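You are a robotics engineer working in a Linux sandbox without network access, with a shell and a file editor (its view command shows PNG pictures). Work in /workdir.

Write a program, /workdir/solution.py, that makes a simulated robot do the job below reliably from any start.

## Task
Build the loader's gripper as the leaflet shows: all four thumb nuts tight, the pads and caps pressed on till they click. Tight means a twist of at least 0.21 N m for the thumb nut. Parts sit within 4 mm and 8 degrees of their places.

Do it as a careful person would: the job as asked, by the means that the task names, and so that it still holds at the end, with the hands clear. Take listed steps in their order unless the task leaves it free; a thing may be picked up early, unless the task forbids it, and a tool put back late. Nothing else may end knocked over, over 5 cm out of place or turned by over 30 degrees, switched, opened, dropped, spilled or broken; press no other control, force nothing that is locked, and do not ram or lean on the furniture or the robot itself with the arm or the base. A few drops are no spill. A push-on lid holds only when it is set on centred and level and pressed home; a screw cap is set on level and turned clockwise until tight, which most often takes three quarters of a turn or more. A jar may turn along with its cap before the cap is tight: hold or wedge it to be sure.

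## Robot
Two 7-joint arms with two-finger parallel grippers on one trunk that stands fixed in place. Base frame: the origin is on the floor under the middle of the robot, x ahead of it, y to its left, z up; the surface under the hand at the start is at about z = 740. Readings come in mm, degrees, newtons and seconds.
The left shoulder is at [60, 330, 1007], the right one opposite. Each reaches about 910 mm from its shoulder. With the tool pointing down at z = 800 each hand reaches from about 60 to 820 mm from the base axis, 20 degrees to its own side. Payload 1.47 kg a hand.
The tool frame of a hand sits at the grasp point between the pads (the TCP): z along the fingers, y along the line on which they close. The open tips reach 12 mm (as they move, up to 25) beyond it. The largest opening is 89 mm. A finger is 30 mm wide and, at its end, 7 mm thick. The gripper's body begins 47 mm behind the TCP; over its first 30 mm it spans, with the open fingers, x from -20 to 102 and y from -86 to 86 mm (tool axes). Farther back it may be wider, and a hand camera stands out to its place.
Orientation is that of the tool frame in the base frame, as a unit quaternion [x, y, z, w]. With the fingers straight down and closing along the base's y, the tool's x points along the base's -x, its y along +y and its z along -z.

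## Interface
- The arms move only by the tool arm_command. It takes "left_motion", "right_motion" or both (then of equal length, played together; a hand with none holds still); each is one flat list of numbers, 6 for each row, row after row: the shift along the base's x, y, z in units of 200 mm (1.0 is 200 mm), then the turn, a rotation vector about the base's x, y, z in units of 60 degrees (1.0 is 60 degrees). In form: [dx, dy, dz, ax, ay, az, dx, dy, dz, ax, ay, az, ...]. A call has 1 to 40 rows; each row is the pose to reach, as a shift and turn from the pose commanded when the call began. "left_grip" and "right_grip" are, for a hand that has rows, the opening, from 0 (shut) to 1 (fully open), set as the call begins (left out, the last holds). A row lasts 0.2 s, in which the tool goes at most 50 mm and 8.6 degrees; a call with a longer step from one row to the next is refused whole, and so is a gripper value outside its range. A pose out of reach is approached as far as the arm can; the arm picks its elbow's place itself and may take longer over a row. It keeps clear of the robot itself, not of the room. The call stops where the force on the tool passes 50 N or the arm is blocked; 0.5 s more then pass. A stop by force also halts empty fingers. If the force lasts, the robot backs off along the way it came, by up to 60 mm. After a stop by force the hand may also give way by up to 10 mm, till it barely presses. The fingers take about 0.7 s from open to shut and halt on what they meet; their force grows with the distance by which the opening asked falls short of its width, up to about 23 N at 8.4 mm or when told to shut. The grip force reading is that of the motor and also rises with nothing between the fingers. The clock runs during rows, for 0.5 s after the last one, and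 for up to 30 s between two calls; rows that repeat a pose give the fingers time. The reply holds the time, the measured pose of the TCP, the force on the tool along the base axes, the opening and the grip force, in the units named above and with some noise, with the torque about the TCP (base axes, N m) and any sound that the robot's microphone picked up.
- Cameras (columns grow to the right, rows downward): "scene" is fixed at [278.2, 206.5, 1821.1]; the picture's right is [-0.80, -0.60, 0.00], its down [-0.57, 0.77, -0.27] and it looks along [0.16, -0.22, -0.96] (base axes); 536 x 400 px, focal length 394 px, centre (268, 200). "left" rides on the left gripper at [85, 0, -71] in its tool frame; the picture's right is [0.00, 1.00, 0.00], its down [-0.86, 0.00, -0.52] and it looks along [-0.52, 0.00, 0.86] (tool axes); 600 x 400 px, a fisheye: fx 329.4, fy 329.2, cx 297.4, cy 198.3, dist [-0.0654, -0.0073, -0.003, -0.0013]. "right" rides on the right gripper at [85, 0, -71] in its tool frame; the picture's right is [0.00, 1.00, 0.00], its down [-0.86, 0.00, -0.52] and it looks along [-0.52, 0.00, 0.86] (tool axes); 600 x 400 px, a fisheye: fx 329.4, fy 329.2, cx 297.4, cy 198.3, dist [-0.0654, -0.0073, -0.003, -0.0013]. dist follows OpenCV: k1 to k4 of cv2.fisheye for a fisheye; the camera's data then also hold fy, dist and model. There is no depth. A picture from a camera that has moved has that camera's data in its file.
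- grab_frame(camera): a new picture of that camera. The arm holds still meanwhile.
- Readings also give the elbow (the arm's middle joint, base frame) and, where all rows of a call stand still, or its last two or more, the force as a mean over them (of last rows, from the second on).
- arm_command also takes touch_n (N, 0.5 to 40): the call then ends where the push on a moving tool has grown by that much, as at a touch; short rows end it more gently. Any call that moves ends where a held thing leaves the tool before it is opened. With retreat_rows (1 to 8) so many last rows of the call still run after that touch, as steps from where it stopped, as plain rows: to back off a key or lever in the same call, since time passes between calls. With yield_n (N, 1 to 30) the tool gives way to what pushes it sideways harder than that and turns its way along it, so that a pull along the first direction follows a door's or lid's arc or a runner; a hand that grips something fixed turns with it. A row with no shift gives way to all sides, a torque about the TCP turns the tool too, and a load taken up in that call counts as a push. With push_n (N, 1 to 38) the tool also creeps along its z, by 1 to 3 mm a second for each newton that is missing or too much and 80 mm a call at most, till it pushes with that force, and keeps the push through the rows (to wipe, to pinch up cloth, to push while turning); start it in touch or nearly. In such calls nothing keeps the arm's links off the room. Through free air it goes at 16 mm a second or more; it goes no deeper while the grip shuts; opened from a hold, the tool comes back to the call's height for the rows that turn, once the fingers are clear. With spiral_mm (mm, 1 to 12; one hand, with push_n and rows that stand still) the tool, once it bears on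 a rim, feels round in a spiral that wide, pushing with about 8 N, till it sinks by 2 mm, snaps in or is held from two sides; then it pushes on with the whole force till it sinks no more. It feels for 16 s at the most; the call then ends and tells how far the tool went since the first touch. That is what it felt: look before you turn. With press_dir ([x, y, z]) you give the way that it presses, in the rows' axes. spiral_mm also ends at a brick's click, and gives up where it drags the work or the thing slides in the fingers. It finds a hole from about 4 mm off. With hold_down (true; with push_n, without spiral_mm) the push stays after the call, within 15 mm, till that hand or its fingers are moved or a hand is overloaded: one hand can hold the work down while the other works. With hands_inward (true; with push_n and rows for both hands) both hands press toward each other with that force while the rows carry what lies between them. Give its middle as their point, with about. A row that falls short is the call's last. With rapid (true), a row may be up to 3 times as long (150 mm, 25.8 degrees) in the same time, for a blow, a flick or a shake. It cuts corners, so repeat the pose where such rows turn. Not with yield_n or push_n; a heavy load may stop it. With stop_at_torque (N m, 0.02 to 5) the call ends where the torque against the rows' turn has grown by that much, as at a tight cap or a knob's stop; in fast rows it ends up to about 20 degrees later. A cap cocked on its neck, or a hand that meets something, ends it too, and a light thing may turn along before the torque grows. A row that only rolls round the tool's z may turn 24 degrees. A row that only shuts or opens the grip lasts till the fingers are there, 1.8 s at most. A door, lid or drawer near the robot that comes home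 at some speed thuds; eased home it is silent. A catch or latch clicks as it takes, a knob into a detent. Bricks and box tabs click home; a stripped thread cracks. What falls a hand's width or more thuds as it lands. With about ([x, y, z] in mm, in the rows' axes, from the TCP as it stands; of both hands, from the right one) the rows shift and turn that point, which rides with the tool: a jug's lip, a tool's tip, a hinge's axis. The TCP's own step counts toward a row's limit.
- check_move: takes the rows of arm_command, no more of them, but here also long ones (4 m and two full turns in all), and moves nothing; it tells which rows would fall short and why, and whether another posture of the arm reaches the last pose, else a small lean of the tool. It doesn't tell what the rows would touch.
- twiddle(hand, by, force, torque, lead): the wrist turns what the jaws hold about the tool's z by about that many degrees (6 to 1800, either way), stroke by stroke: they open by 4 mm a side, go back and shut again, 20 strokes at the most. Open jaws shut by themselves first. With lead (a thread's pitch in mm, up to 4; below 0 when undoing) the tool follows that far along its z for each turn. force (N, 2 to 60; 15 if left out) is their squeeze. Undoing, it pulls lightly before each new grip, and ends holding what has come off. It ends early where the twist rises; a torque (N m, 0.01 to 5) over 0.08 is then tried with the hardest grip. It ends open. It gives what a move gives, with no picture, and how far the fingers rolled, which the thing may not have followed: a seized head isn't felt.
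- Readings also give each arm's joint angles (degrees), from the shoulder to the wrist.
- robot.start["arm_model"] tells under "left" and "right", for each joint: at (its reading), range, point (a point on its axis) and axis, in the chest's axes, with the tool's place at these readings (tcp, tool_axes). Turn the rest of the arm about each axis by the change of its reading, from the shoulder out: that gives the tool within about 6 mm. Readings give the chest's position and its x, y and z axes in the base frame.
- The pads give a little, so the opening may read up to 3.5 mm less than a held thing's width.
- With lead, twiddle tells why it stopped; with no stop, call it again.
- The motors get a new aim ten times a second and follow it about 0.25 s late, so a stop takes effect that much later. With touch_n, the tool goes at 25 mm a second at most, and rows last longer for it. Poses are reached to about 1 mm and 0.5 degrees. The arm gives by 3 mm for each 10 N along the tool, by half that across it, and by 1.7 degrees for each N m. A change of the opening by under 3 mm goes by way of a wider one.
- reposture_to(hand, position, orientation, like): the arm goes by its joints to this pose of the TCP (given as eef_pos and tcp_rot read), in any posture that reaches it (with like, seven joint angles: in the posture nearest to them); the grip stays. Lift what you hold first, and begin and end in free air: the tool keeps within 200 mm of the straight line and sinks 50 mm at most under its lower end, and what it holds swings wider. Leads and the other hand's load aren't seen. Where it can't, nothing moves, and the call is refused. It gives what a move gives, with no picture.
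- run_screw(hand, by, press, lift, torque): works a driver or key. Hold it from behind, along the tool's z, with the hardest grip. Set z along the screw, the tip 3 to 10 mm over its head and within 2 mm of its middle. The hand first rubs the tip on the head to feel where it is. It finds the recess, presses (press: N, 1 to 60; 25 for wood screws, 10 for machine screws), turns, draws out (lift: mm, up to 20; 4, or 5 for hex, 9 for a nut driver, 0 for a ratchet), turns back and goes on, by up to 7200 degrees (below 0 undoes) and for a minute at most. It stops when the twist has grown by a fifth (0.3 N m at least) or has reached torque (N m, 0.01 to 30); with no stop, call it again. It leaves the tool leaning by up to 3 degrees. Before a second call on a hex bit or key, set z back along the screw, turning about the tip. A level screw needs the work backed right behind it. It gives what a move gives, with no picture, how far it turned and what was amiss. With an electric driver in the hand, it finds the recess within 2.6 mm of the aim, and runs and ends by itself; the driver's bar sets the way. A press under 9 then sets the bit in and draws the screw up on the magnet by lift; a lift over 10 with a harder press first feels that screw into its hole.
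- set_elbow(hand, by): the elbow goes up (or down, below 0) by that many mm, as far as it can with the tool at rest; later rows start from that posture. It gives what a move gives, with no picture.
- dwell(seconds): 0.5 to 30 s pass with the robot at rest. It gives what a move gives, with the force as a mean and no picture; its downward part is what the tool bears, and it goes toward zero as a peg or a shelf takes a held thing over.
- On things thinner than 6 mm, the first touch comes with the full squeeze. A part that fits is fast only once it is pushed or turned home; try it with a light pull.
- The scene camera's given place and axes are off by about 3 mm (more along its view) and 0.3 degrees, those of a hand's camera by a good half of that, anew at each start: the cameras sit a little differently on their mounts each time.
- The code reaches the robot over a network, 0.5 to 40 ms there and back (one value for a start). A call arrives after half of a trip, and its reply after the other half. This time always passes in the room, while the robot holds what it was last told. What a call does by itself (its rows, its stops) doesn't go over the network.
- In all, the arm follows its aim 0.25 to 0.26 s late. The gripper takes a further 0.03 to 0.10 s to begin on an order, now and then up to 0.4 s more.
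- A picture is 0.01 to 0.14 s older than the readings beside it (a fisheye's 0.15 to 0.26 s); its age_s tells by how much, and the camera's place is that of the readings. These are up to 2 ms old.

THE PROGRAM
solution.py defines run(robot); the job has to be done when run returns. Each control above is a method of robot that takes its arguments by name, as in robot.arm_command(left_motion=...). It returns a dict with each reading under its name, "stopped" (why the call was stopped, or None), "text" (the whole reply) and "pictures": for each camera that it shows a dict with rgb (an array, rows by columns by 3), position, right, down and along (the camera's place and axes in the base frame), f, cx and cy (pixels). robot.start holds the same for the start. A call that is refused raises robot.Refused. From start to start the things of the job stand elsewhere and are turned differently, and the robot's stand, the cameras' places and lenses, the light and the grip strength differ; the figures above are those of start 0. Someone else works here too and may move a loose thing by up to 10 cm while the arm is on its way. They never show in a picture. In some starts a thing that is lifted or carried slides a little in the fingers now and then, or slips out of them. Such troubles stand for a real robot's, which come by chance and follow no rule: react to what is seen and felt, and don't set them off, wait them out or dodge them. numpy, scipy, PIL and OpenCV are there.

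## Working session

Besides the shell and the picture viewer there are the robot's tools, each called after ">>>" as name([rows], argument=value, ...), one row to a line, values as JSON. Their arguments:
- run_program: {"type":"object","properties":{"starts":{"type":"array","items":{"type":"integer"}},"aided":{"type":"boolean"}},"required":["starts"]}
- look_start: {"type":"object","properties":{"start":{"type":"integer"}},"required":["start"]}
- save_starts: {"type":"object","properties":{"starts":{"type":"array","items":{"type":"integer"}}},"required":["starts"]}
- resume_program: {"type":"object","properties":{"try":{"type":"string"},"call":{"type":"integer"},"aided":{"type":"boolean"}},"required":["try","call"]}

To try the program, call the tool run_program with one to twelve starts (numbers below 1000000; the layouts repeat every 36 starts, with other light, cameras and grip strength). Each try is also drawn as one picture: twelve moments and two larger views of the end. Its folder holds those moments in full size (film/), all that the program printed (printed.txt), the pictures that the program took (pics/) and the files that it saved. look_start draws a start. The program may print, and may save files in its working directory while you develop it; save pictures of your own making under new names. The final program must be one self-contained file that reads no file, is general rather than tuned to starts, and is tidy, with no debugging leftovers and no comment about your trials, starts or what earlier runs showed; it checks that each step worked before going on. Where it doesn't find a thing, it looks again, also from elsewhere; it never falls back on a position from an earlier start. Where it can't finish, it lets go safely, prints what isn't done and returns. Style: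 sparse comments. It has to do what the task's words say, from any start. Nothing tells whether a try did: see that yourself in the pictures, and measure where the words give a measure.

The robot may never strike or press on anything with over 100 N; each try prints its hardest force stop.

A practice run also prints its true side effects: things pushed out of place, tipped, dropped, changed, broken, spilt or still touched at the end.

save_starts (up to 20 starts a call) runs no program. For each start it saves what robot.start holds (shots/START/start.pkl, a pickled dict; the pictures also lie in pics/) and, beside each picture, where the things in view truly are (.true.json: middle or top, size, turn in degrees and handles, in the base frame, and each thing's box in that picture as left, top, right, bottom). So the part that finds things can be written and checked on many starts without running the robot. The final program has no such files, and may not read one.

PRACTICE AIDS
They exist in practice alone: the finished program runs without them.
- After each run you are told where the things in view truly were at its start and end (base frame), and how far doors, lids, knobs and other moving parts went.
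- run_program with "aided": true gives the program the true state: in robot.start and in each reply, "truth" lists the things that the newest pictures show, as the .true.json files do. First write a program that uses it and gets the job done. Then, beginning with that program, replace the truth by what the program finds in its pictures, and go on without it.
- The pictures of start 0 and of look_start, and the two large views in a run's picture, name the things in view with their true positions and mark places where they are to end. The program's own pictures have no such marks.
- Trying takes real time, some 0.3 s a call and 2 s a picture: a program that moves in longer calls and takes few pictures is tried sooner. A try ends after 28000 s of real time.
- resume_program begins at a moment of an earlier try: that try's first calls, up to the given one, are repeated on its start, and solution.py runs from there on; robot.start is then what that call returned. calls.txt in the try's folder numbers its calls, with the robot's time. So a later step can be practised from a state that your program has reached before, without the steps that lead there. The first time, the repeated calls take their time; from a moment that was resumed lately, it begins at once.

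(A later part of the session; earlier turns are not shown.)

```bash
cd /workdir && cat src/d_view.py src/e_find.py src/f_bench.py
```

```text
# ---------------------------------------------------------------- cameras and edge fitting

class View:
    """One picture; `fix` corrects the camera's given place and axes (3 mm, 3 degrees)."""

    def __init__(self, picture, fix, covers=()):
        self.rgb = np.asarray(picture["rgb"])
        u, _, vt = np.linalg.svd(np.array([picture["right"], picture["down"], picture["along"]], float).T)
        self.given = pose(picture["position"], u @ vt)
        self.focal = np.array([picture["f"], picture.get("fy", picture["f"])], float)
        self.centre = np.array([picture["cx"], picture["cy"]], float)
        self.dist = np.asarray(picture.get("dist", ()), float).ravel()
        self.fisheye = picture.get("model") == "fisheye"
        self.covers = list(covers)
        self.tone = cv2.GaussianBlur(np.sqrt(self.rgb.astype(np.float32) + 8), (0, 0), 0.7)
        self.correct(fix)

    def correct(self, fix):
        self.frame = self.given @ pose(fix[:3], turn(fix[3:]))
        self.eye = self.frame[:3, 3]

    def stretch(self, angle):
        a, k = angle * angle, self.dist
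        return 1 + a * (k[0] + a * (k[1] + a * (k[2] + a * k[3])))

    def project(self, X):
        c = (np.asarray(X, float) - self.eye) @ self.frame[:3, :3]
        r = np.hypot(c[..., 0], c[..., 1]) + 1e-9
        if self.fisheye:
            angle = np.minimum(np.arctan2(r, c[..., 2]), 1.3)
            scale = angle * self.stretch(angle) / r
        else:
            scale = 1 / np.maximum(c[..., 2], 1.0)
        return self.centre + self.focal * c[..., :2] * scale[..., None]

    def ray(self, uv):
        m = (np.asarray(uv, float) - self.centre) / self.focal
        r = np.linalg.norm(m, axis=-1, keepdims=True) + 1e-9
        if not self.fisheye:
            return unit(np.concatenate([m, np.ones_like(r)], -1)) @ self.frame[:3, :3].T
        angle = r
        for _ in range(8):
            angle = r / self.stretch(angle)
        return np.concatenate([m / r * np.sin(angle), np.cos(angle)], -1) @ self.frame[:3, :3].T

    def on_plane(self, uv, z):
        ray = self.ray(uv)
        return self.eye + ray * ((z - self.eye[2]) / np.minimum(ray[..., 2], -1e-3))[..., None]

    def inside(self, uv, margin=4):
        h, w = self.rgb.shape[:2]
        ok = (uv > margin).all(-1) & (uv < np.array([w, h]) - 1 - margin).all(-1)
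        if self.fisheye:
            ok &= np.linalg.norm(uv - self.centre, axis=-1) < 0.93 * self.focal[0]
        return ok

    def sample(self, image, uv):
        uv = uv.astype(np.float32)
        return cv2.remap(image, uv[..., 0], uv[..., 1], cv2.INTER_LINEAR, borderMode=cv2.BORDER_REPLICATE)

    def hidden(self, X, things, grow):
        out = np.zeros(len(X), bool)
        for solids, T in things:
            back = inverse(T)
            local, eye = apply(back, X), apply(back, self.eye)
            for solid in solids:
                out |= solid.hides(local, eye, grow)
        return out

    def edges(self, solids, T, others=()):
        """Points and tangents, in the thing's frame, of its edges that this picture shows."""
        eye = apply(inverse(T), self.eye)
        points, tangents = (np.vstack(a) for a in zip(*(s.edges(eye) for s in solids)))
        X = apply(T, points)
        ok = self.inside(self.project(X)) & ~self.hidden(X, [(solids, T)], -0.3)
        ok[ok] = ~(self.hidden(X[ok], others, -0.3) | self.hidden(X[ok], self.covers, 1.0))
        return points[ok], tangents[ok]

    def across(self, X, tangents):
        uv = self.project(X)
        t = unit(self.project(X + 0.1 * tangents) - uv)
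        return uv, t, np.stack([-t[..., 1], t[..., 0]], -1)

    def search(self, X, tangents, reach):
        """The nearest clear step in the picture across each edge point, and how clear it is."""
        uv, t, n = self.across(X, tangents)
        s = np.arange(-reach - 1.5, reach + 1.51, 0.5)
        line = uv[:, None] + s[None, :, None] * n[:, None]
        profile = sum(self.sample(self.tone, line + k * t[:, None]) for k in (-1.2, 0, 1.2)) / 3
        step = np.linalg.norm(profile[:, 3:] - profile[:, :-3], axis=2) / 1.5
        s = (s[3:] + s[:-3]) / 2
        peak = (step[:, 1:-1] >= step[:, :-2]) & (step[:, 1:-1] >= step[:, 2:])
        merit = peak * np.sqrt(step[:, 1:-1]) * np.exp(-0.5 * (s[1:-1] / (0.7 * reach)) ** 2)
        i, rows = merit.argmax(1) + 1, np.arange(len(uv))
        a, b, c = step[rows, i - 1], step[rows, i], step[rows, i + 1]
        offset = s[i] + 0.25 * np.clip((c - a) / np.maximum(2 * b - a - c, 1e-6), -2, 2)
        return uv + offset[:, None] * n, n, np.clip((b - 0.08) / 0.35, 0, 1) * (merit.max(1) > 0)


def solve(residuals, weights, x, prior, scale, start=None):
    """Robust Gauss-Newton; `prior` is each parameter's spread about `start`."""
    start = np.zeros(len(x)) if start is None else start
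    r = residuals(x)
    J = np.stack([(residuals(x + 1e-3 * e) - r) / 1e-3 for e in np.eye(len(x))], 1)
    step = np.zeros(len(x))
    for _ in range(5):
        w = weights / (1 + ((r + J @ step) / scale) ** 2) ** 1.5
        H = J.T @ (J * w[:, None]) + np.diag(prior ** -2.0)
        step = -np.linalg.solve(H, J.T @ (w * r) + (x - start) / prior ** 2)
    return x + step, r + J @ step, H


def moved(T, x, pivot):
    """T shifted by x[:3] and turned by x[3:] about a point, all in the base frame."""
    R = turn(x[3:6])
    return pose(pivot + R @ (T[:3, 3] - pivot) + x[:3], R @ T[:3, :3])


def middle(solids):
    corners = np.vstack([s.corners for s in solids])
    return (corners.min(0) + corners.max(0)) / 2


def fit(views, solids, T, spread, others=(), reaches=(5, 3, 2, 1.5), axes=np.eye(3), pivot=None):
    """The pose that lays the thing's edges on the pictures, and the share of them that is found.

    `spread` tells how far it may lie from T: three shifts along `axes` and three turns about them.
    """
    pivot = apply(T, middle(solids)) if pivot is None else pivot
    spread = np.array(spread, float)
    free = spread > 0
    basis = np.kron(np.eye(2), axes)[:, free]
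    x, support = np.zeros(free.sum()), 0.0
    for reach in reaches:
        now, seen = moved(T, basis @ x, pivot), []
        for view in views:
            P, t = view.edges(solids, now, others)
            if len(P) > 3:
                seen.append((view, P, *view.search(apply(now, P), t @ now[:3, :3].T, reach)))
        if not seen:
            return T, 0.0

        def residuals(y):
            M = moved(T, basis @ y, pivot)
            return np.concatenate([((v.project(apply(M, P)) - q) * n).sum(1) for v, P, q, n, _ in seen])

        weights = np.concatenate([s[-1] for s in seen])
        x, r, _ = solve(residuals, weights, x, spread[free], reach / 3)
        support = float(np.sum(np.sqrt(weights) * (np.abs(r) < 0.9)) / max(len(r), 20))
    return moved(T, basis @ x, pivot), support


ON_TABLE = (20, 20, 0, 0, 0, 20)


# ---------------------------------------------------------------- finding things by colour and outline

def log_colours(view):
    c = np.log(cv2.GaussianBlur(view.rgb.astype(np.float32), (0, 0), 0.8) + 3)
    return np.dstack([c[..., 0] - c[..., 1], c[..., 2] - c[..., 1], c.mean(2)])


def table_colour(view):
    grid = np.mgrid[380:760:10, -450:450:10].reshape(2, -1).T
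    uv = view.project(np.c_[grid, np.full(len(grid), TABLE)])
    c = view.sample(log_colours(view), uv[view.inside(uv)][None])[0]
    first = np.median(c[c[:, 1] <= np.percentile(c[:, 1], 40)], axis=0)
    return np.median(c[np.abs(c[:, :2] - first[:2]).max(1) < 0.05], axis=0)


def colour_masks(c):
    """Which pixels have each kind's colour; `c` is log red, blue and brightness against the table's."""
    red, blue, light = c[..., 0], c[..., 1], c[..., 2]
    hue, strength = np.degrees(np.arctan2(blue, red)), np.hypot(red, blue)
    grey = (0.9 * blue - 0.43 * red > 0.065) & (strength < 0.33) & (red < 0.1)
    yellow = (hue > -105) & (hue < -62) & (strength > 0.17)
    return {
        "table": (0.9 * blue - 0.43 * red <= 0.065) & (strength < 0.12),
        "fixture": grey,
        "slide rail": grey & (light > -0.6),
        "air cylinder": grey | (light < -1.2),
        "finger lever": grey & (light > -1.1),
        "thumb nut": (grey & (light < -0.33)) | ((light < -1.1) & (strength < 0.33)),
        "flanged bush": yellow,
        "spacer sleeve": yellow,
        "toggle link": (hue > -62) & (hue < -22) & (strength > 0.22),
        "jaw pad": (np.abs(hue) < 22) & (strength > 0.3),
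        "cover plate": (np.abs(hue) > 152) & (strength > 0.33),
        "port cap": (hue > 105) & (hue < 150) & (strength > 0.36),
    }


def grown(mask, by):
    size = 2 * int(round(by)) + 1
    return cv2.dilate(mask.astype(np.uint8), cv2.getStructuringElement(cv2.MORPH_ELLIPSE, (size, size))) > 0


class Plan:
    """A picture laid onto the table's plane, where each thing shows as its shadow from the camera."""

    def __init__(self, view, table, low, high, step):
        self.view, self.low, self.step = view, np.array(low, float), step
        x, y = np.meshgrid(np.arange(low[0], high[0], step), np.arange(low[1], high[1], step))
        uv = view.project(np.dstack([x, y, np.full(x.shape, TABLE)]))
        self.shape = x.shape
        self.seen = view.inside(uv) & ~grown(self.shadow(view.covers), 3 / step)
        colours = view.sample(log_colours(view), uv) - table
        bare = self.seen & (np.abs(colours[..., :2]).max(2) < 0.05)
        if bare.mean() > 0.05:
            colours -= np.median(colours[bare], axis=0)
        self.colours = colours
        self.masks = {k: m & self.seen for k, m in colour_masks(colours).items()}
        bare = cv2.erode(self.masks["table"].astype(np.uint8), np.ones((5, 5), np.uint8))
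        count, labels, stats, _ = cv2.connectedComponentsWithStats(bare)
        wide = [i for i in range(1, count) if stats[i, 4] * step ** 2 > 1500]
        self.top = np.zeros(self.shape, np.uint8)
        if wide:
            cv2.fillConvexPoly(self.top, cv2.convexHull(cv2.findNonZero(np.isin(labels, wide).astype(np.uint8))), 1)
        self.top = self.top > 0

    def cast(self, X):
        eye = self.view.eye
        scale = (eye[2] - TABLE) / np.maximum(eye[2] - X[..., 2:], 8.0)
        return (eye[:2] + (X[..., :2] - eye[:2]) * scale - self.low) / self.step

    def shadow(self, things, corner=(0, 0), shape=None):
        mask = np.zeros(shape or self.shape, np.uint8)
        for solids, T in things:
            for solid in solids:
                outline = (self.cast(apply(T, solid.corners)) - corner) * 8
                cv2.fillConvexPoly(mask, cv2.convexHull(outline.astype(np.int32)), 1, shift=3)
        return mask > 0

    def share(self, kind, solids, T, others):
        """How much of the thing's shadow has its colour."""
        body = self.shadow([(solids, T)]) & self.seen & ~self.shadow(others)
        return float(self.masks[kind][body].mean()) if body.sum() > 10 else 1.0

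    def under(self, cell, T, solids):
        """T shifted so that the shadow of the thing's middle falls on this cell."""
        eye, mid = self.view.eye, apply(T, middle(solids))
        xy = eye[:2] + (self.low + cell * self.step - eye[:2]) * (eye[2] - mid[2]) / (eye[2] - TABLE)
        return shifted(T, np.r_[xy - mid[:2], 0])

    def slide(self, solids, T, inner, outer, play):
        """The best shift of the thing's shadow within `play` cells: its score and the pose."""
        cells = self.cast(apply(T, np.vstack([s.corners for s in solids])))
        rim = int(np.ceil(7 / self.step))
        a, b = np.floor(cells.min(0)).astype(int) - rim, np.ceil(cells.max(0)).astype(int) + rim + 1
        body = self.shadow([(solids, T)], a, tuple(b - a)[::-1])
        ring = grown(body, rim) & ~grown(body, 1)
        size, centre = tuple(int(v) for v in b - a + 2 * play), tuple((a + b - 1) / 2)
        score = sum(cv2.matchTemplate(cv2.getRectSubPix(field, size, centre), np.float32(m / m.sum()), cv2.TM_CCORR)
                    for field, m in ((inner, body), (outer, ring)))
        _, best, _, at = cv2.minMaxLoc(score)
        return best - 1, self.under(self.cast(apply(T, middle(solids))) + at - play, T, solids)

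    def find(self, kind, solids, rests, yaws, known=(), anywhere=False):
        """Poses at which the picture shows such a thing, best first, each with a score up to 1."""
        taken = grown(self.shadow(known), 1)
        own = self.masks[kind] & ~taken
        unknown = taken | ~self.seen | (~self.top & ~own)
        around = ~own if anywhere else self.masks["table"]
        inner = np.float32(np.pad((own + 0.35 * (taken | ~self.seen))[1:-1, 1:-1], 1))
        outer = np.float32(np.maximum(around, 0.75 * unknown))
        left = cv2.morphologyEx(np.uint8(own & (self.top | anywhere)), cv2.MORPH_OPEN, np.ones((2, 2), np.uint8))
        size = max(np.prod(np.sort(np.ptp(s.corners, axis=0))[:2]) for s in solids) / self.step ** 2
        size = max(size, 0.5 * max(cv2.contourArea(np.float32(s.outline)) for s in solids) / self.step ** 2)
        found = []
        count, labels, stats, centres = cv2.connectedComponentsWithStats(left)
        for i in range(1, count):
            if not 0.4 * size < stats[i, 4] < 60 * size:
                continue
            blob = labels == i
            if kind in ("flanged bush", "spacer sleeve"):
                red, blue = self.colours[blob].mean(0)[:2]
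                if (red > -0.195 * blue) != (kind == "flanged bush"):
                    continue
            for _ in range(3):
                cells = cv2.findNonZero(np.uint8(blob))[:, 0]
                centre, play = (cells.min(0) + cells.max(0)) / 2, np.ptp(cells, axis=0) // 2 + 2
                tries = [(R, yaw) for R, steps in zip(rests, yaws) for yaw in steps]
                _, T = max((self.slide(solids, self.under(centre, flat(0, 0, TABLE, yaw) @ R, solids), inner, outer, play)
                            for R, yaw in tries), key=lambda hit: hit[0])
                score, T = self.slide(solids, T, inner, outer, np.array([4, 4]))
                if score < 0.35:
                    break
                found.append((score, T))
                blob &= ~grown(self.shadow([(solids, T)]), 3 / self.step)
                if blob.sum() < 0.6 * size:
                    break
        return sorted(found, key=lambda hit: -hit[0])


# ---------------------------------------------------------------- what is where on the bench

class Trouble(Exception):
    """A step didn't work out; it may be tried afresh."""


class Part:
    def __init__(self, kind, T, seen_from=np.inf):
        self.kind, self.T, self.seen_from = kind, T, seen_from
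        self.solids, self.kit = SHAPES[kind], KIT[kind]

    def thing(self):
        return self.solids, self.T

    def centre(self):
        return apply(self.T, middle(self.solids))

    def play(self, shift, spin):
        return shift, shift, 0, 0, 0, spin * bool(self.kit.period)


class Bench:
    def __init__(self, views):
        self.loose, self.fitted = [], []
        plans = [Plan(v, v.table, (150, -700), (1350, 700), 3.0) for v in views]
        hits = [T for p in plans for _, T in p.find("fixture", FIXTURE, [np.eye(4)], [range(-105, -70, 5)], anywhere=True)[:1]]
        self.base, support = max((fit(views, FIXTURE, T, ON_TABLE) for T in hits), key=lambda h: h[1], default=(None, 0))
        if support < 0.35:
            raise Trouble("the fixture isn't in sight")
        self.find_leaflet(views)

    def find_leaflet(self, views):
        plans = [Plan(v, v.table, (150, -700), (1350, 700), 4.0) for v in views]
        bare = np.float32(np.any([p.masks["table"] for p in plans], axis=0))
        foot, play = [block(0, 100, -215, 215, 0, 0.1)], np.array([28, 70])
        _, self.leaflet = max((plans[0].slide(foot, self.base @ flat(0, 230, 0, yaw), 1 - bare, bare, play)
                               for yaw in range(66, 115, 2)), key=lambda hit: hit[0])

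    def built(self, without=None):
        return [(FIXTURE, self.base)] + [p.thing() for p in self.fitted if p is not without]

    def things(self, without=None):
        return self.built(without) + [(LEAFLET, self.leaflet)] + [p.thing() for p in self.loose if p is not without]

    def upright(self):
        return [(LEAFLET, self.leaflet), (WALLS, self.base)]

    def obstacles(self, without=None):
        return self.things(without) + [(WALLS, self.base)]

    def on_table(self, p, margin=0.0):
        return TABLE_TOP.distance(apply(inverse(self.base), p)) < -margin

    def in_sight(self, view, part):
        """The share of the part that this picture can show."""
        X = apply(part.T, np.vstack([s.points[::2] for s in part.solids]))
        ok = view.inside(view.project(X), 8) & ~view.hidden(X, view.covers, 1.0)
        return float((ok & ~view.hidden(X, self.things(part), -0.5)).mean())

    def confirm(self, plan, part):
        """Refit a loose part in this picture; False if it isn't there."""
        view, others = plan.view, self.things(part)
        far = np.linalg.norm(part.centre() - view.eye)
        reaches = (10, 6, 3, 2, 1.5) if far < 0.7 * part.seen_from else (4, 2, 1.5)
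        T, support = fit([view], part.solids, part.T, part.play(5, 5), others, reaches)
        if support < 0.5 or plan.share(part.kind, part.solids, T, others) < 0.4:
            return False
        if far < 1.3 * part.seen_from:
            part.T, part.seen_from = T, far
        return True

    def study(self, view, centre, radius, step):
        """Bring the list of loose parts up to date around a point; gives those that the picture shows."""
        plan = Plan(view, view.table, centre[:2] - radius, centre[:2] + radius, step)
        shown = []
        for part in [p for p in self.loose if np.abs(p.centre() - centre)[:2].max() < radius - 40]:
            sight = self.in_sight(view, part)
            if sight > 0.45 and self.confirm(plan, part):
                shown.append(part)
            elif sight > 0.8 and np.linalg.norm(part.centre() - view.eye) < max(1.5 * part.seen_from, 350):
                note('gone', part.kind, part.T[:3, 3])  #DEV
                self.loose.remove(part)
        for kind, kit in KIT.items():
            if sum(p.kind == kind for p in self.fitted) == kit.count:
                continue
            yaws = np.arange(0, kit.period, 5 if kind == "finger lever" else 10) if kit.period else [0]
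            for score, T in plan.find(kind, SHAPES[kind], [np.eye(4)], [yaws], self.things()):
                part = Part(kind, T, np.linalg.norm(T[:3, 3] - view.eye))
                twins = [T, T @ flat(0, 0, 0, 180)] if kind == "cover plate" else [T]
                part.T, support = max((fit([view], part.solids, M, part.play(20, 20), self.things(), (8, 5, 3, 2, 1.5))
                                       for M in twins), key=lambda hit: hit[1])
                clear = all(apart(part.centre(), p.centre()) > 12 for p in self.loose)
                if clear and score > 0.4 and support > 0.6 and score + support > 1.25 and self.in_sight(view, part) > 0.6:
                    note('new', kind, part.T[:3, 3], heading(part.T[:, 0]), score, support)  #DEV
                    self.loose.append(part)
                    shown.append(part)
        return shown

    def refit_levers(self, view, held=()):
        for lever in [p for p in self.fitted if p.kind == "finger lever"]:
            T, support = fit([view], lever.solids, lever.T, (0.2, 0.2, 0, 0, 0, 3), self.built(lever) + list(held),
                             (12, 7, 4, 2, 1.5), pivot=lever.T[:3, 3])
            note('lever', (inverse(self.base) @ T)[:2, 3], heading((inverse(self.base) @ T)[:, 0]), support)  #DEV
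            if support > 0.5:
                lever.T = T

    def missing(self):
        return [kind for kind, kit in KIT.items() if sum(p.kind == kind for p in self.loose + self.fitted) < kit.count]


def calibrate(views, base):
    """Fit the fixture's pose and both hand cameras' errors together to these pictures."""
    names = sorted({v.name for v in views})
    x, prior = np.zeros(3 + 6 * len(names)), np.array([5, 5, 2] + [1.8, 1.8, 1.8, 0.2, 0.2, 0.2] * len(names))

    def place(y):
        for view in views:
            view.correct(y[3 + 6 * names.index(view.name):][:6])
        return moved(base, np.r_[y[:2], 0, 0, 0, y[2]], base[:3, 3])

    for reach in (9, 6, 4, 2.5, 1.5, 1.5):
        T, seen = place(x), []
        for view in views:
            P, t = view.edges(FIXTURE, T)
            seen.append((view, P, *view.search(apply(T, P), t @ T[:3, :3].T, reach)))

        def residuals(y):
            M = place(y)
            return np.concatenate([((v.project(apply(M, P)) - q) * n).sum(1) for v, P, q, n, _ in seen])

        x, r, _ = solve(residuals, np.concatenate([s[-1] for s in seen]) * 0.3, x, prior, reach / 3)
    note('calibrated', x, float(np.median(np.abs(r))))  #DEV
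    return place(x), {name: x[3 + 6 * i:][:6] for i, name in enumerate(names)}
```

```bash
cd /workdir && cat src/g_hand.py src/h_mover.py
```

```text
# ---------------------------------------------------------------- arms

class Dropped(Trouble):
    pass


class Hand:
    def __init__(self, robot, readings, name):
        self.robot, self.readings, self.name = robot, readings, name
        self.side = 1 if name == "left" else -1
        model, chest = robot.start["arm_model"][name], np.array(robot.start["chest position"])
        self.at, self.limits = np.array(model["at"]), np.array(model["range"])
        self.points, self.axes = np.array(model["point"]) + chest, unit(np.array(model["axis"]))
        self.rest = pose(np.array(model["tcp"]) + chest, self.tool()[:3, :3])
        self.shoulder = self.points[0]
        self.span = np.linalg.norm(np.diff(self.points[[1, 3, 5]], axis=0), axis=1).sum()
        wrist = apply(inverse(self.rest), self.points[5])
        self.wrist_back, self.wrist_aside = -wrist[2], np.hypot(*wrist[:2])
        self.fix = np.zeros(6)
        self.table = table_colour(View(robot.start["pictures"][name], self.fix))
        self.load = self.hold = self.width = None
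        self.snapped = False
        self.aim, self.parked = self.tool(), False

    def read(self, what):
        return self.readings[f"{self.name}_{what}"]

    def tool(self):
        return pose(self.read("eef_pos"), Rotation.from_quat(self.read("tcp_rot")).as_matrix())

    def opening(self):
        return float(self.read("gripper_width"))

    def thing(self):
        return hand_solids(self.opening()) + [CAMERA_BODY], self.tool()

    def skin(self):
        points = hand_skin(round(self.opening()))
        return np.vstack([points, apply(self.hold, skin(self.load.solids))]) if self.load else points

    def forward(self, q):
        R, t, points, axes = np.eye(3), np.zeros(3), [], []
        for point, axis, angle in zip(self.points, self.axes, q - self.at):
            points.append(R @ point + t)
            axes.append(R @ axis)
            Q = turn(axis * angle)
            t, R = t + R @ (point - Q @ point), R @ Q
        return pose(t, R) @ self.rest, np.array(points), np.array(axes)

    def outward(self, p):
        return unit((p[:3] - self.shoulder) * [1, 1, 0])

    def slack(self, T):
        """How much longer the arm is than this pose needs."""
        z = T[:3, 2]
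        neck = T[:3, 3] - self.wrist_back * z
        out = self.outward(neck)
        return self.span - np.linalg.norm(neck - self.wrist_aside * unit(out - (out @ z) * z) - self.shoulder)

    def joints(self, T, margin=3):
        """The posture with the elbow straight up that gives this pose, or None."""
        if self.slack(T) < -3:
            return None
        swing = -self.side * heading(T[:3, 3] - self.shoulder)
        q = np.array([swing, 15, 0, 100, 0, 55, wrap(swing + self.side * heading(-T[:3, 0]) - 180)])
        free = [0, 1, 3, 4, 5, 6]
        for _ in range(40):
            M, points, axes = self.forward(q)
            error = np.r_[T[:3, 3] - M[:3, 3], 300 * cv2.Rodrigues(T[:3, :3] @ M[:3, :3].T)[0].ravel()]
            if np.linalg.norm(error) < 0.1:
                q[6] = wrap(q[6])
                return q if ((q > self.limits[:, 0] + margin) & (q < self.limits[:, 1] - margin)).all() else None
            J = np.hstack([np.cross(axes, M[:3, 3] - points), 300 * axes]).T[:, free]
            q[free] += np.clip(np.degrees(np.linalg.solve(J.T @ J + 25 * np.eye(6), J.T @ error)), -20, 20)
        return None

    def leaned(self, T, slack=4.0, pivot=None):
        """T, with the tool leaning outward no more than the arm's reach demands."""
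        pivot = T[:3, 3] if pivot is None else pivot
        axis = np.cross(self.outward(T[:3, 3]), UP)
        for angle in np.arange(0, 50, 0.5):
            M = moved(T, np.r_[0, 0, 0, axis * angle], pivot)
            if self.slack(M) >= slack:
                break
        return M

    def call(self, control, aim, /, **arguments):
        """`aim` is the pose that the call commands; moves scatter about it, so later ones start from it."""
        try:
            reply = getattr(self.robot, control)(**arguments)
        except self.robot.Refused as refusal:
            raise Trouble(f"{control} was refused: {refusal}") from None
        self.readings.update(reply)
        if aim is None or reply["stopped"] or np.linalg.norm(aim[:3, 3] - self.read("eef_pos")) > 8:
            self.resync()
        else:
            self.aim = aim
        log_call(self, control, arguments, reply)  #DEV
        self.snapped |= "snap" in str(reply.get("heard"))
        if self.load and self.opening() < self.width - 5:
            raise Dropped(f"the {self.load.kind} slipped out")
        return reply

    def resync(self):
        now = self.tool()
        turned = np.linalg.norm(turn_vector(now[:3, :3] @ self.aim[:3, :3].T)) > 0.7
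        self.aim = now if turned else pose(now[:3, 3], self.aim[:3, :3])

    def rows(self, rows, opening=None, **options):
        rows = np.array(rows, float)
        if opening is not None:
            options[f"{self.name}_grip"] = float(np.clip(opening / 89, 0, 1))
        options[f"{self.name}_motion"] = (rows / [200, 200, 200, 60, 60, 60]).ravel().tolist()
        aim = None if "push_n" in options else moved(self.aim, rows[-1], self.aim[:3, 3])
        return self.call("arm_command", aim, **options)

    def by(self, shift, spin=(0, 0, 0), step=30.0, **options):
        """A straight move from the commanded pose; it ends early at a stop."""
        whole = np.r_[shift, spin].astype(float)
        n = int(np.ceil(max(np.linalg.norm(shift) / step, np.linalg.norm(spin) / 8, 1)))
        for done in range(0, n, 40):
            reply = self.rows(np.outer(np.arange(1, min(n - done, 40) + 1) / n, whole), **options)
            if reply["stopped"]:
                break
        return reply

    def line(self, T, **options):
        return self.by(T[:3, 3] - self.aim[:3, 3], turn_vector(T[:3, :3] @ self.aim[:3, :3].T), **options)

    def grip(self, opening):
        return self.rows(np.zeros((1, 6)), opening)

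    def swing(self, T, q):
        reply = self.call("reposture_to", T, hand=self.name, position=T[:3, 3].tolist(),
                          orientation=Rotation.from_matrix(T[:3, :3]).as_quat().tolist(), like=q.tolist())
        if reply["stopped"]:
            raise Trouble(f"the {self.name} arm was stopped on its way")

    def view_of(self, picture):
        view = View(picture, self.fix)
        view.name, view.table, view.tool = self.name, self.table, view.given @ inverse(CAMERA)
        view.covers = [(hand_solids(self.opening()), view.tool)]
        return view

    def look(self):
        time.sleep(0.5)
        view = self.view_of(self.robot.grab_frame(camera=self.name)["pictures"][self.name])
        log_view(view)  #DEV
        return view


def skin(solids, spacing=5.0):
    """Points along all edges and over the end faces of these solids."""
    points = []
    for solid in solids:
        n = len(solid.outline)
        for ring in (solid.corners[:n], solid.corners[n:]):
            lines = list(zip(ring, np.roll(ring, 1, axis=0)))
            if n == 4:
                lines += [(ring[0] + f * (ring[3] - ring[0]), ring[1] + f * (ring[2] - ring[1])) for f in (0.25, 0.5, 0.75)]
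            points += [np.linspace(a, b, int(np.linalg.norm(b - a) / spacing) + 2) for a, b in lines]
        points += [np.linspace(a, b, int(np.linalg.norm(b - a) / spacing / 2) + 2)
                   for a, b in zip(solid.corners[:n], solid.corners[n:])]
    return np.vstack(points)


@lru_cache(None)
def hand_skin(opening):
    return skin(hand_solids(opening) + [CAMERA_BODY])


def gap(X, things, enough=25.0):
    """The least distance from these points to these things, as far as it is under `enough`."""
    low, high, least = X.min(0) - enough, X.max(0) + enough, enough
    for solids, T in things:
        corners = apply(T, np.vstack([s.corners for s in solids]))
        a, b = corners.min(0), corners.max(0)
        if (a < high).all() and (b > low).all():
            near = apply(inverse(T), X[((X > a - enough) & (X < b + enough)).all(1)])
            if len(near):
                least = min(least, *(s.distance(near).min() for s in solids))
    return least


# ---------------------------------------------------------------- moving about and choosing grips

def aimed(x, y, z, yaw, pitch=0.0):
    """A tool pose; at yaw 0 the camera is toward -x, and pitch lifts the camera's side."""
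    return pose([x, y, z], turn([0, 0, yaw]) @ DOWN @ turn([0, pitch, 0]))


def gripping(x, y, yaw, pitch, tips, width):
    """The tool pose that pinches at (x, y) with the fingers' lowest corner at height `tips`."""
    aside = np.clip(0.4 * pitch, -9, 9)
    z = tips + (15 - abs(aside)) * abs(np.sin(np.radians(pitch)))
    return aimed(x, y, z, yaw, pitch) @ pose([aside, 0, -tip_reach(width)])


Grip = namedtuple("Grip", "cost hand tool width opening")


class Mover:
    def __init__(self, robot):
        self.robot, self.readings = robot, dict(robot.start)
        self.hands = [Hand(robot, self.readings, name) for name in ("left", "right")]
        self.bench = None

    def other(self, hand):
        return self.hands[hand is self.hands[0]]

    def route(self, hand, goal):
        """Poses to swing through: the lowest way that keeps hand and load clear of everything."""
        X, things = hand.skin(), self.bench.obstacles(hand.load) + [self.other(hand).thing()]

        def free(T, margin=12):
            P = apply(T, X)
            return P[:, 2].min() > TABLE + 36 + margin and gap(P, things, margin) >= margin

        def lifted(T):
            return next((M for M in (hand.leaned(raised(T, h)) for h in range(0, 300, 10)) if free(M, 16)), hand.leaned(T))

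        def clear(qs):
            return all(free(hand.forward(q)[0], 8) for a, b in zip(qs, qs[1:])
                       for q in np.linspace(a, b, int(np.abs(b - a).max() / 3) + 2)[1:-1])

        ends = [lifted(hand.aim), lifted(goal)]
        for detour in (False, True):
            for floor in np.arange(min(T[2, 3] for T in ends), 1130, 20):
                way = [hand.leaned(raised(T, max(0, floor - T[2, 3]))) for T in ends]
                qs = [hand.joints(T, margin=-6) for T in way]
                if qs[0] is None:
                    qs[0] = np.array(hand.read("joint angles"))
                if qs[1] is None:
                    break
                if detour:
                    via = hand.joints(aimed(420, 200 * hand.side, floor, 180))
                    qs[1:1] = [np.r_[via[:6], q[6]] for q in qs]
                if clear(qs):
                    return way, qs
        raise Trouble(f"the {hand.name} arm has no free way")

    def travel(self, hand, goal):
        if not self.other(hand).parked:
            self.park(self.other(hand))
        hand.parked = False
        self.follow(hand, goal)

    def follow(self, hand, goal):
        (first, last), qs = self.route(hand, goal)
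        if first[2, 3] > hand.aim[2, 3] + 3:
            hand.line(first)
        for a, b in zip(qs, qs[1:]):
            for q in np.linspace(a, b, int(abs(b[0] - a[0]) / 65) + 2)[1:]:
                hand.swing(last if np.allclose(q, qs[-1]) else hand.forward(q)[0], q)
        goal = hand.leaned(goal)
        if last[2, 3] > goal[2, 3] + 1 and hand.line(goal)["stopped"]:
            raise Trouble(f"the {hand.name} hand met something on its way down")

    def park(self, hand):
        self.follow(hand, aimed(290, 360 * hand.side, 1060, 180))
        hand.parked = True

    def cost(self, hand, T, opening, things, lean=0.0):
        """How awkward it is to bring the open fingers straight down to this pose; inf if they can't get there."""
        M = hand.leaned(T, 3)
        leaning = np.linalg.norm(turn_vector(M[:3, :3] @ T[:3, :3].T))
        if leaning > lean + 0.01 or hand.side * T[1, 3] < -230:
            return np.inf
        q = hand.joints(M, margin=8)
        if q is None:
            return np.inf
        P = apply(M, hand_skin(round(opening)))
        if P[:, 2].min() < TABLE + 0.5 or gap(P, things, 2) < 0.4 or gap(P, self.bench.upright(), 18) < 18:
            return np.inf
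        room = min(gap(P + UP * h, things, 8) for h in (7, 20, 35))
        if room < 1.2:
            return np.inf
        return 24 / room - 3 + 4 * leaning + max(0, abs(q[6]) - 120) / 60 + max(0, 30 - hand.slack(M)) / 15

    def grips(self, hand, part, pitches=(0,)):
        """The ways in which this hand can pick the part up, each at its least pitch."""
        kit, things, found = part.kit, self.bench.things(part), []
        for x, y, yaw in kit.grips:
            for pitch in pitches:
                T = part.T @ gripping(x, y, yaw, pitch, kit.tips, kit.width)
                cost, opening = min((self.cost(hand, T, kit.width + 2 * spare, things) + 8 / spare, kit.width + 2 * spare)
                                    for spare in (8, 5, 3))
                if cost < np.inf:
                    cost += apart((x, y), kit.grips[0]) / 12 + abs(pitch) / 5 - hand.side * T[1, 3] / 300
                    found.append(Grip(cost, hand, T, kit.width, opening))
                    break
        return found

    def seating(self, hand, part, hold, seat, lean=3.0):
        """The best of the part's equal poses in a seat, for a hand that holds it so: cost and pose."""
        things, opening = self.bench.things(part), part.kit.width + 8
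        poses = [seat @ flat(0, 0, 0, yaw) for yaw in range(0, 360, part.kit.period or 15)]
        return min(((self.cost(hand, S @ inverse(hold), opening, things, lean), S) for S in poses), key=lambda c: c[0])

    def finishers(self, part, seat):
        """The hands and grips, in the part's frame, with which it can be put into its seat, and their costs."""
        kit, ways = part.kit, []
        for hand in self.hands:
            for x, y, yaw in kit.grips if kit.period else kit.grips[:1]:
                G = gripping(x, y, yaw, 0, kit.tips, kit.width)
                cost = self.seating(hand, part, inverse(G), seat)[0]
                if cost < np.inf:
                    ways += [(cost, hand, G)] if kit.period else [(cost, hand, flat(0, 0, 0, g[2]) @ G) for g in kit.grips]
        return ways

    def clearing(self, hand, part, hold, finishers=()):
        """A free place on the table where this hand can stand the part, and from which a finisher can take it."""
        bench, things = self.bench, self.bench.things(part)
        outline = skin(part.solids, 10) - middle(part.solids) * [1, 1, 0]
        size = np.hypot(*outline[:, :2].T).max()
        spots = []
        for X in range(-440, 441, 40):
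            for Y in range(-220, 141, 30):
                p = apply(bench.base, [X, Y, 4])
                room = gap(np.array([p, p + 26 * UP]), things, size + 60) - size
                reach = min([hand.slack(aimed(*p, 0)), max([h.slack(aimed(*p, 0)) for _, h, _ in finishers], default=99)])
                if room > 15 - 0.7 * size and reach > 0:
                    spots.append((apart(p, hand.aim[:3, 3]) / 150 + abs(X) / 300 - room / 10 - min(reach, 60) / 30, X, Y))
        for _, X, Y in sorted(spots)[:40]:
            options = []
            for yaw in range(0, 360, 30):
                S = bench.base @ flat(X, Y, 0, yaw) @ pose(-middle(part.solids) * [1, 1, 0])
                P = apply(S, skin(part.solids, 10))
                if gap(P, things, 20) >= 20 and bench.on_table(P, 20).all():
                    options.append((self.cost(hand, S @ inverse(hold), part.kit.width + 12, things), S))
            for cost, S in sorted(options, key=lambda o: o[0]):
                if cost < 6 and (not finishers or any(self.cost(h, S @ G, part.kit.width + 16, things) < 4 for _, h, G in finishers)):
                    return S
        raise Trouble(f"there is no free place for the {part.kind}")
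```

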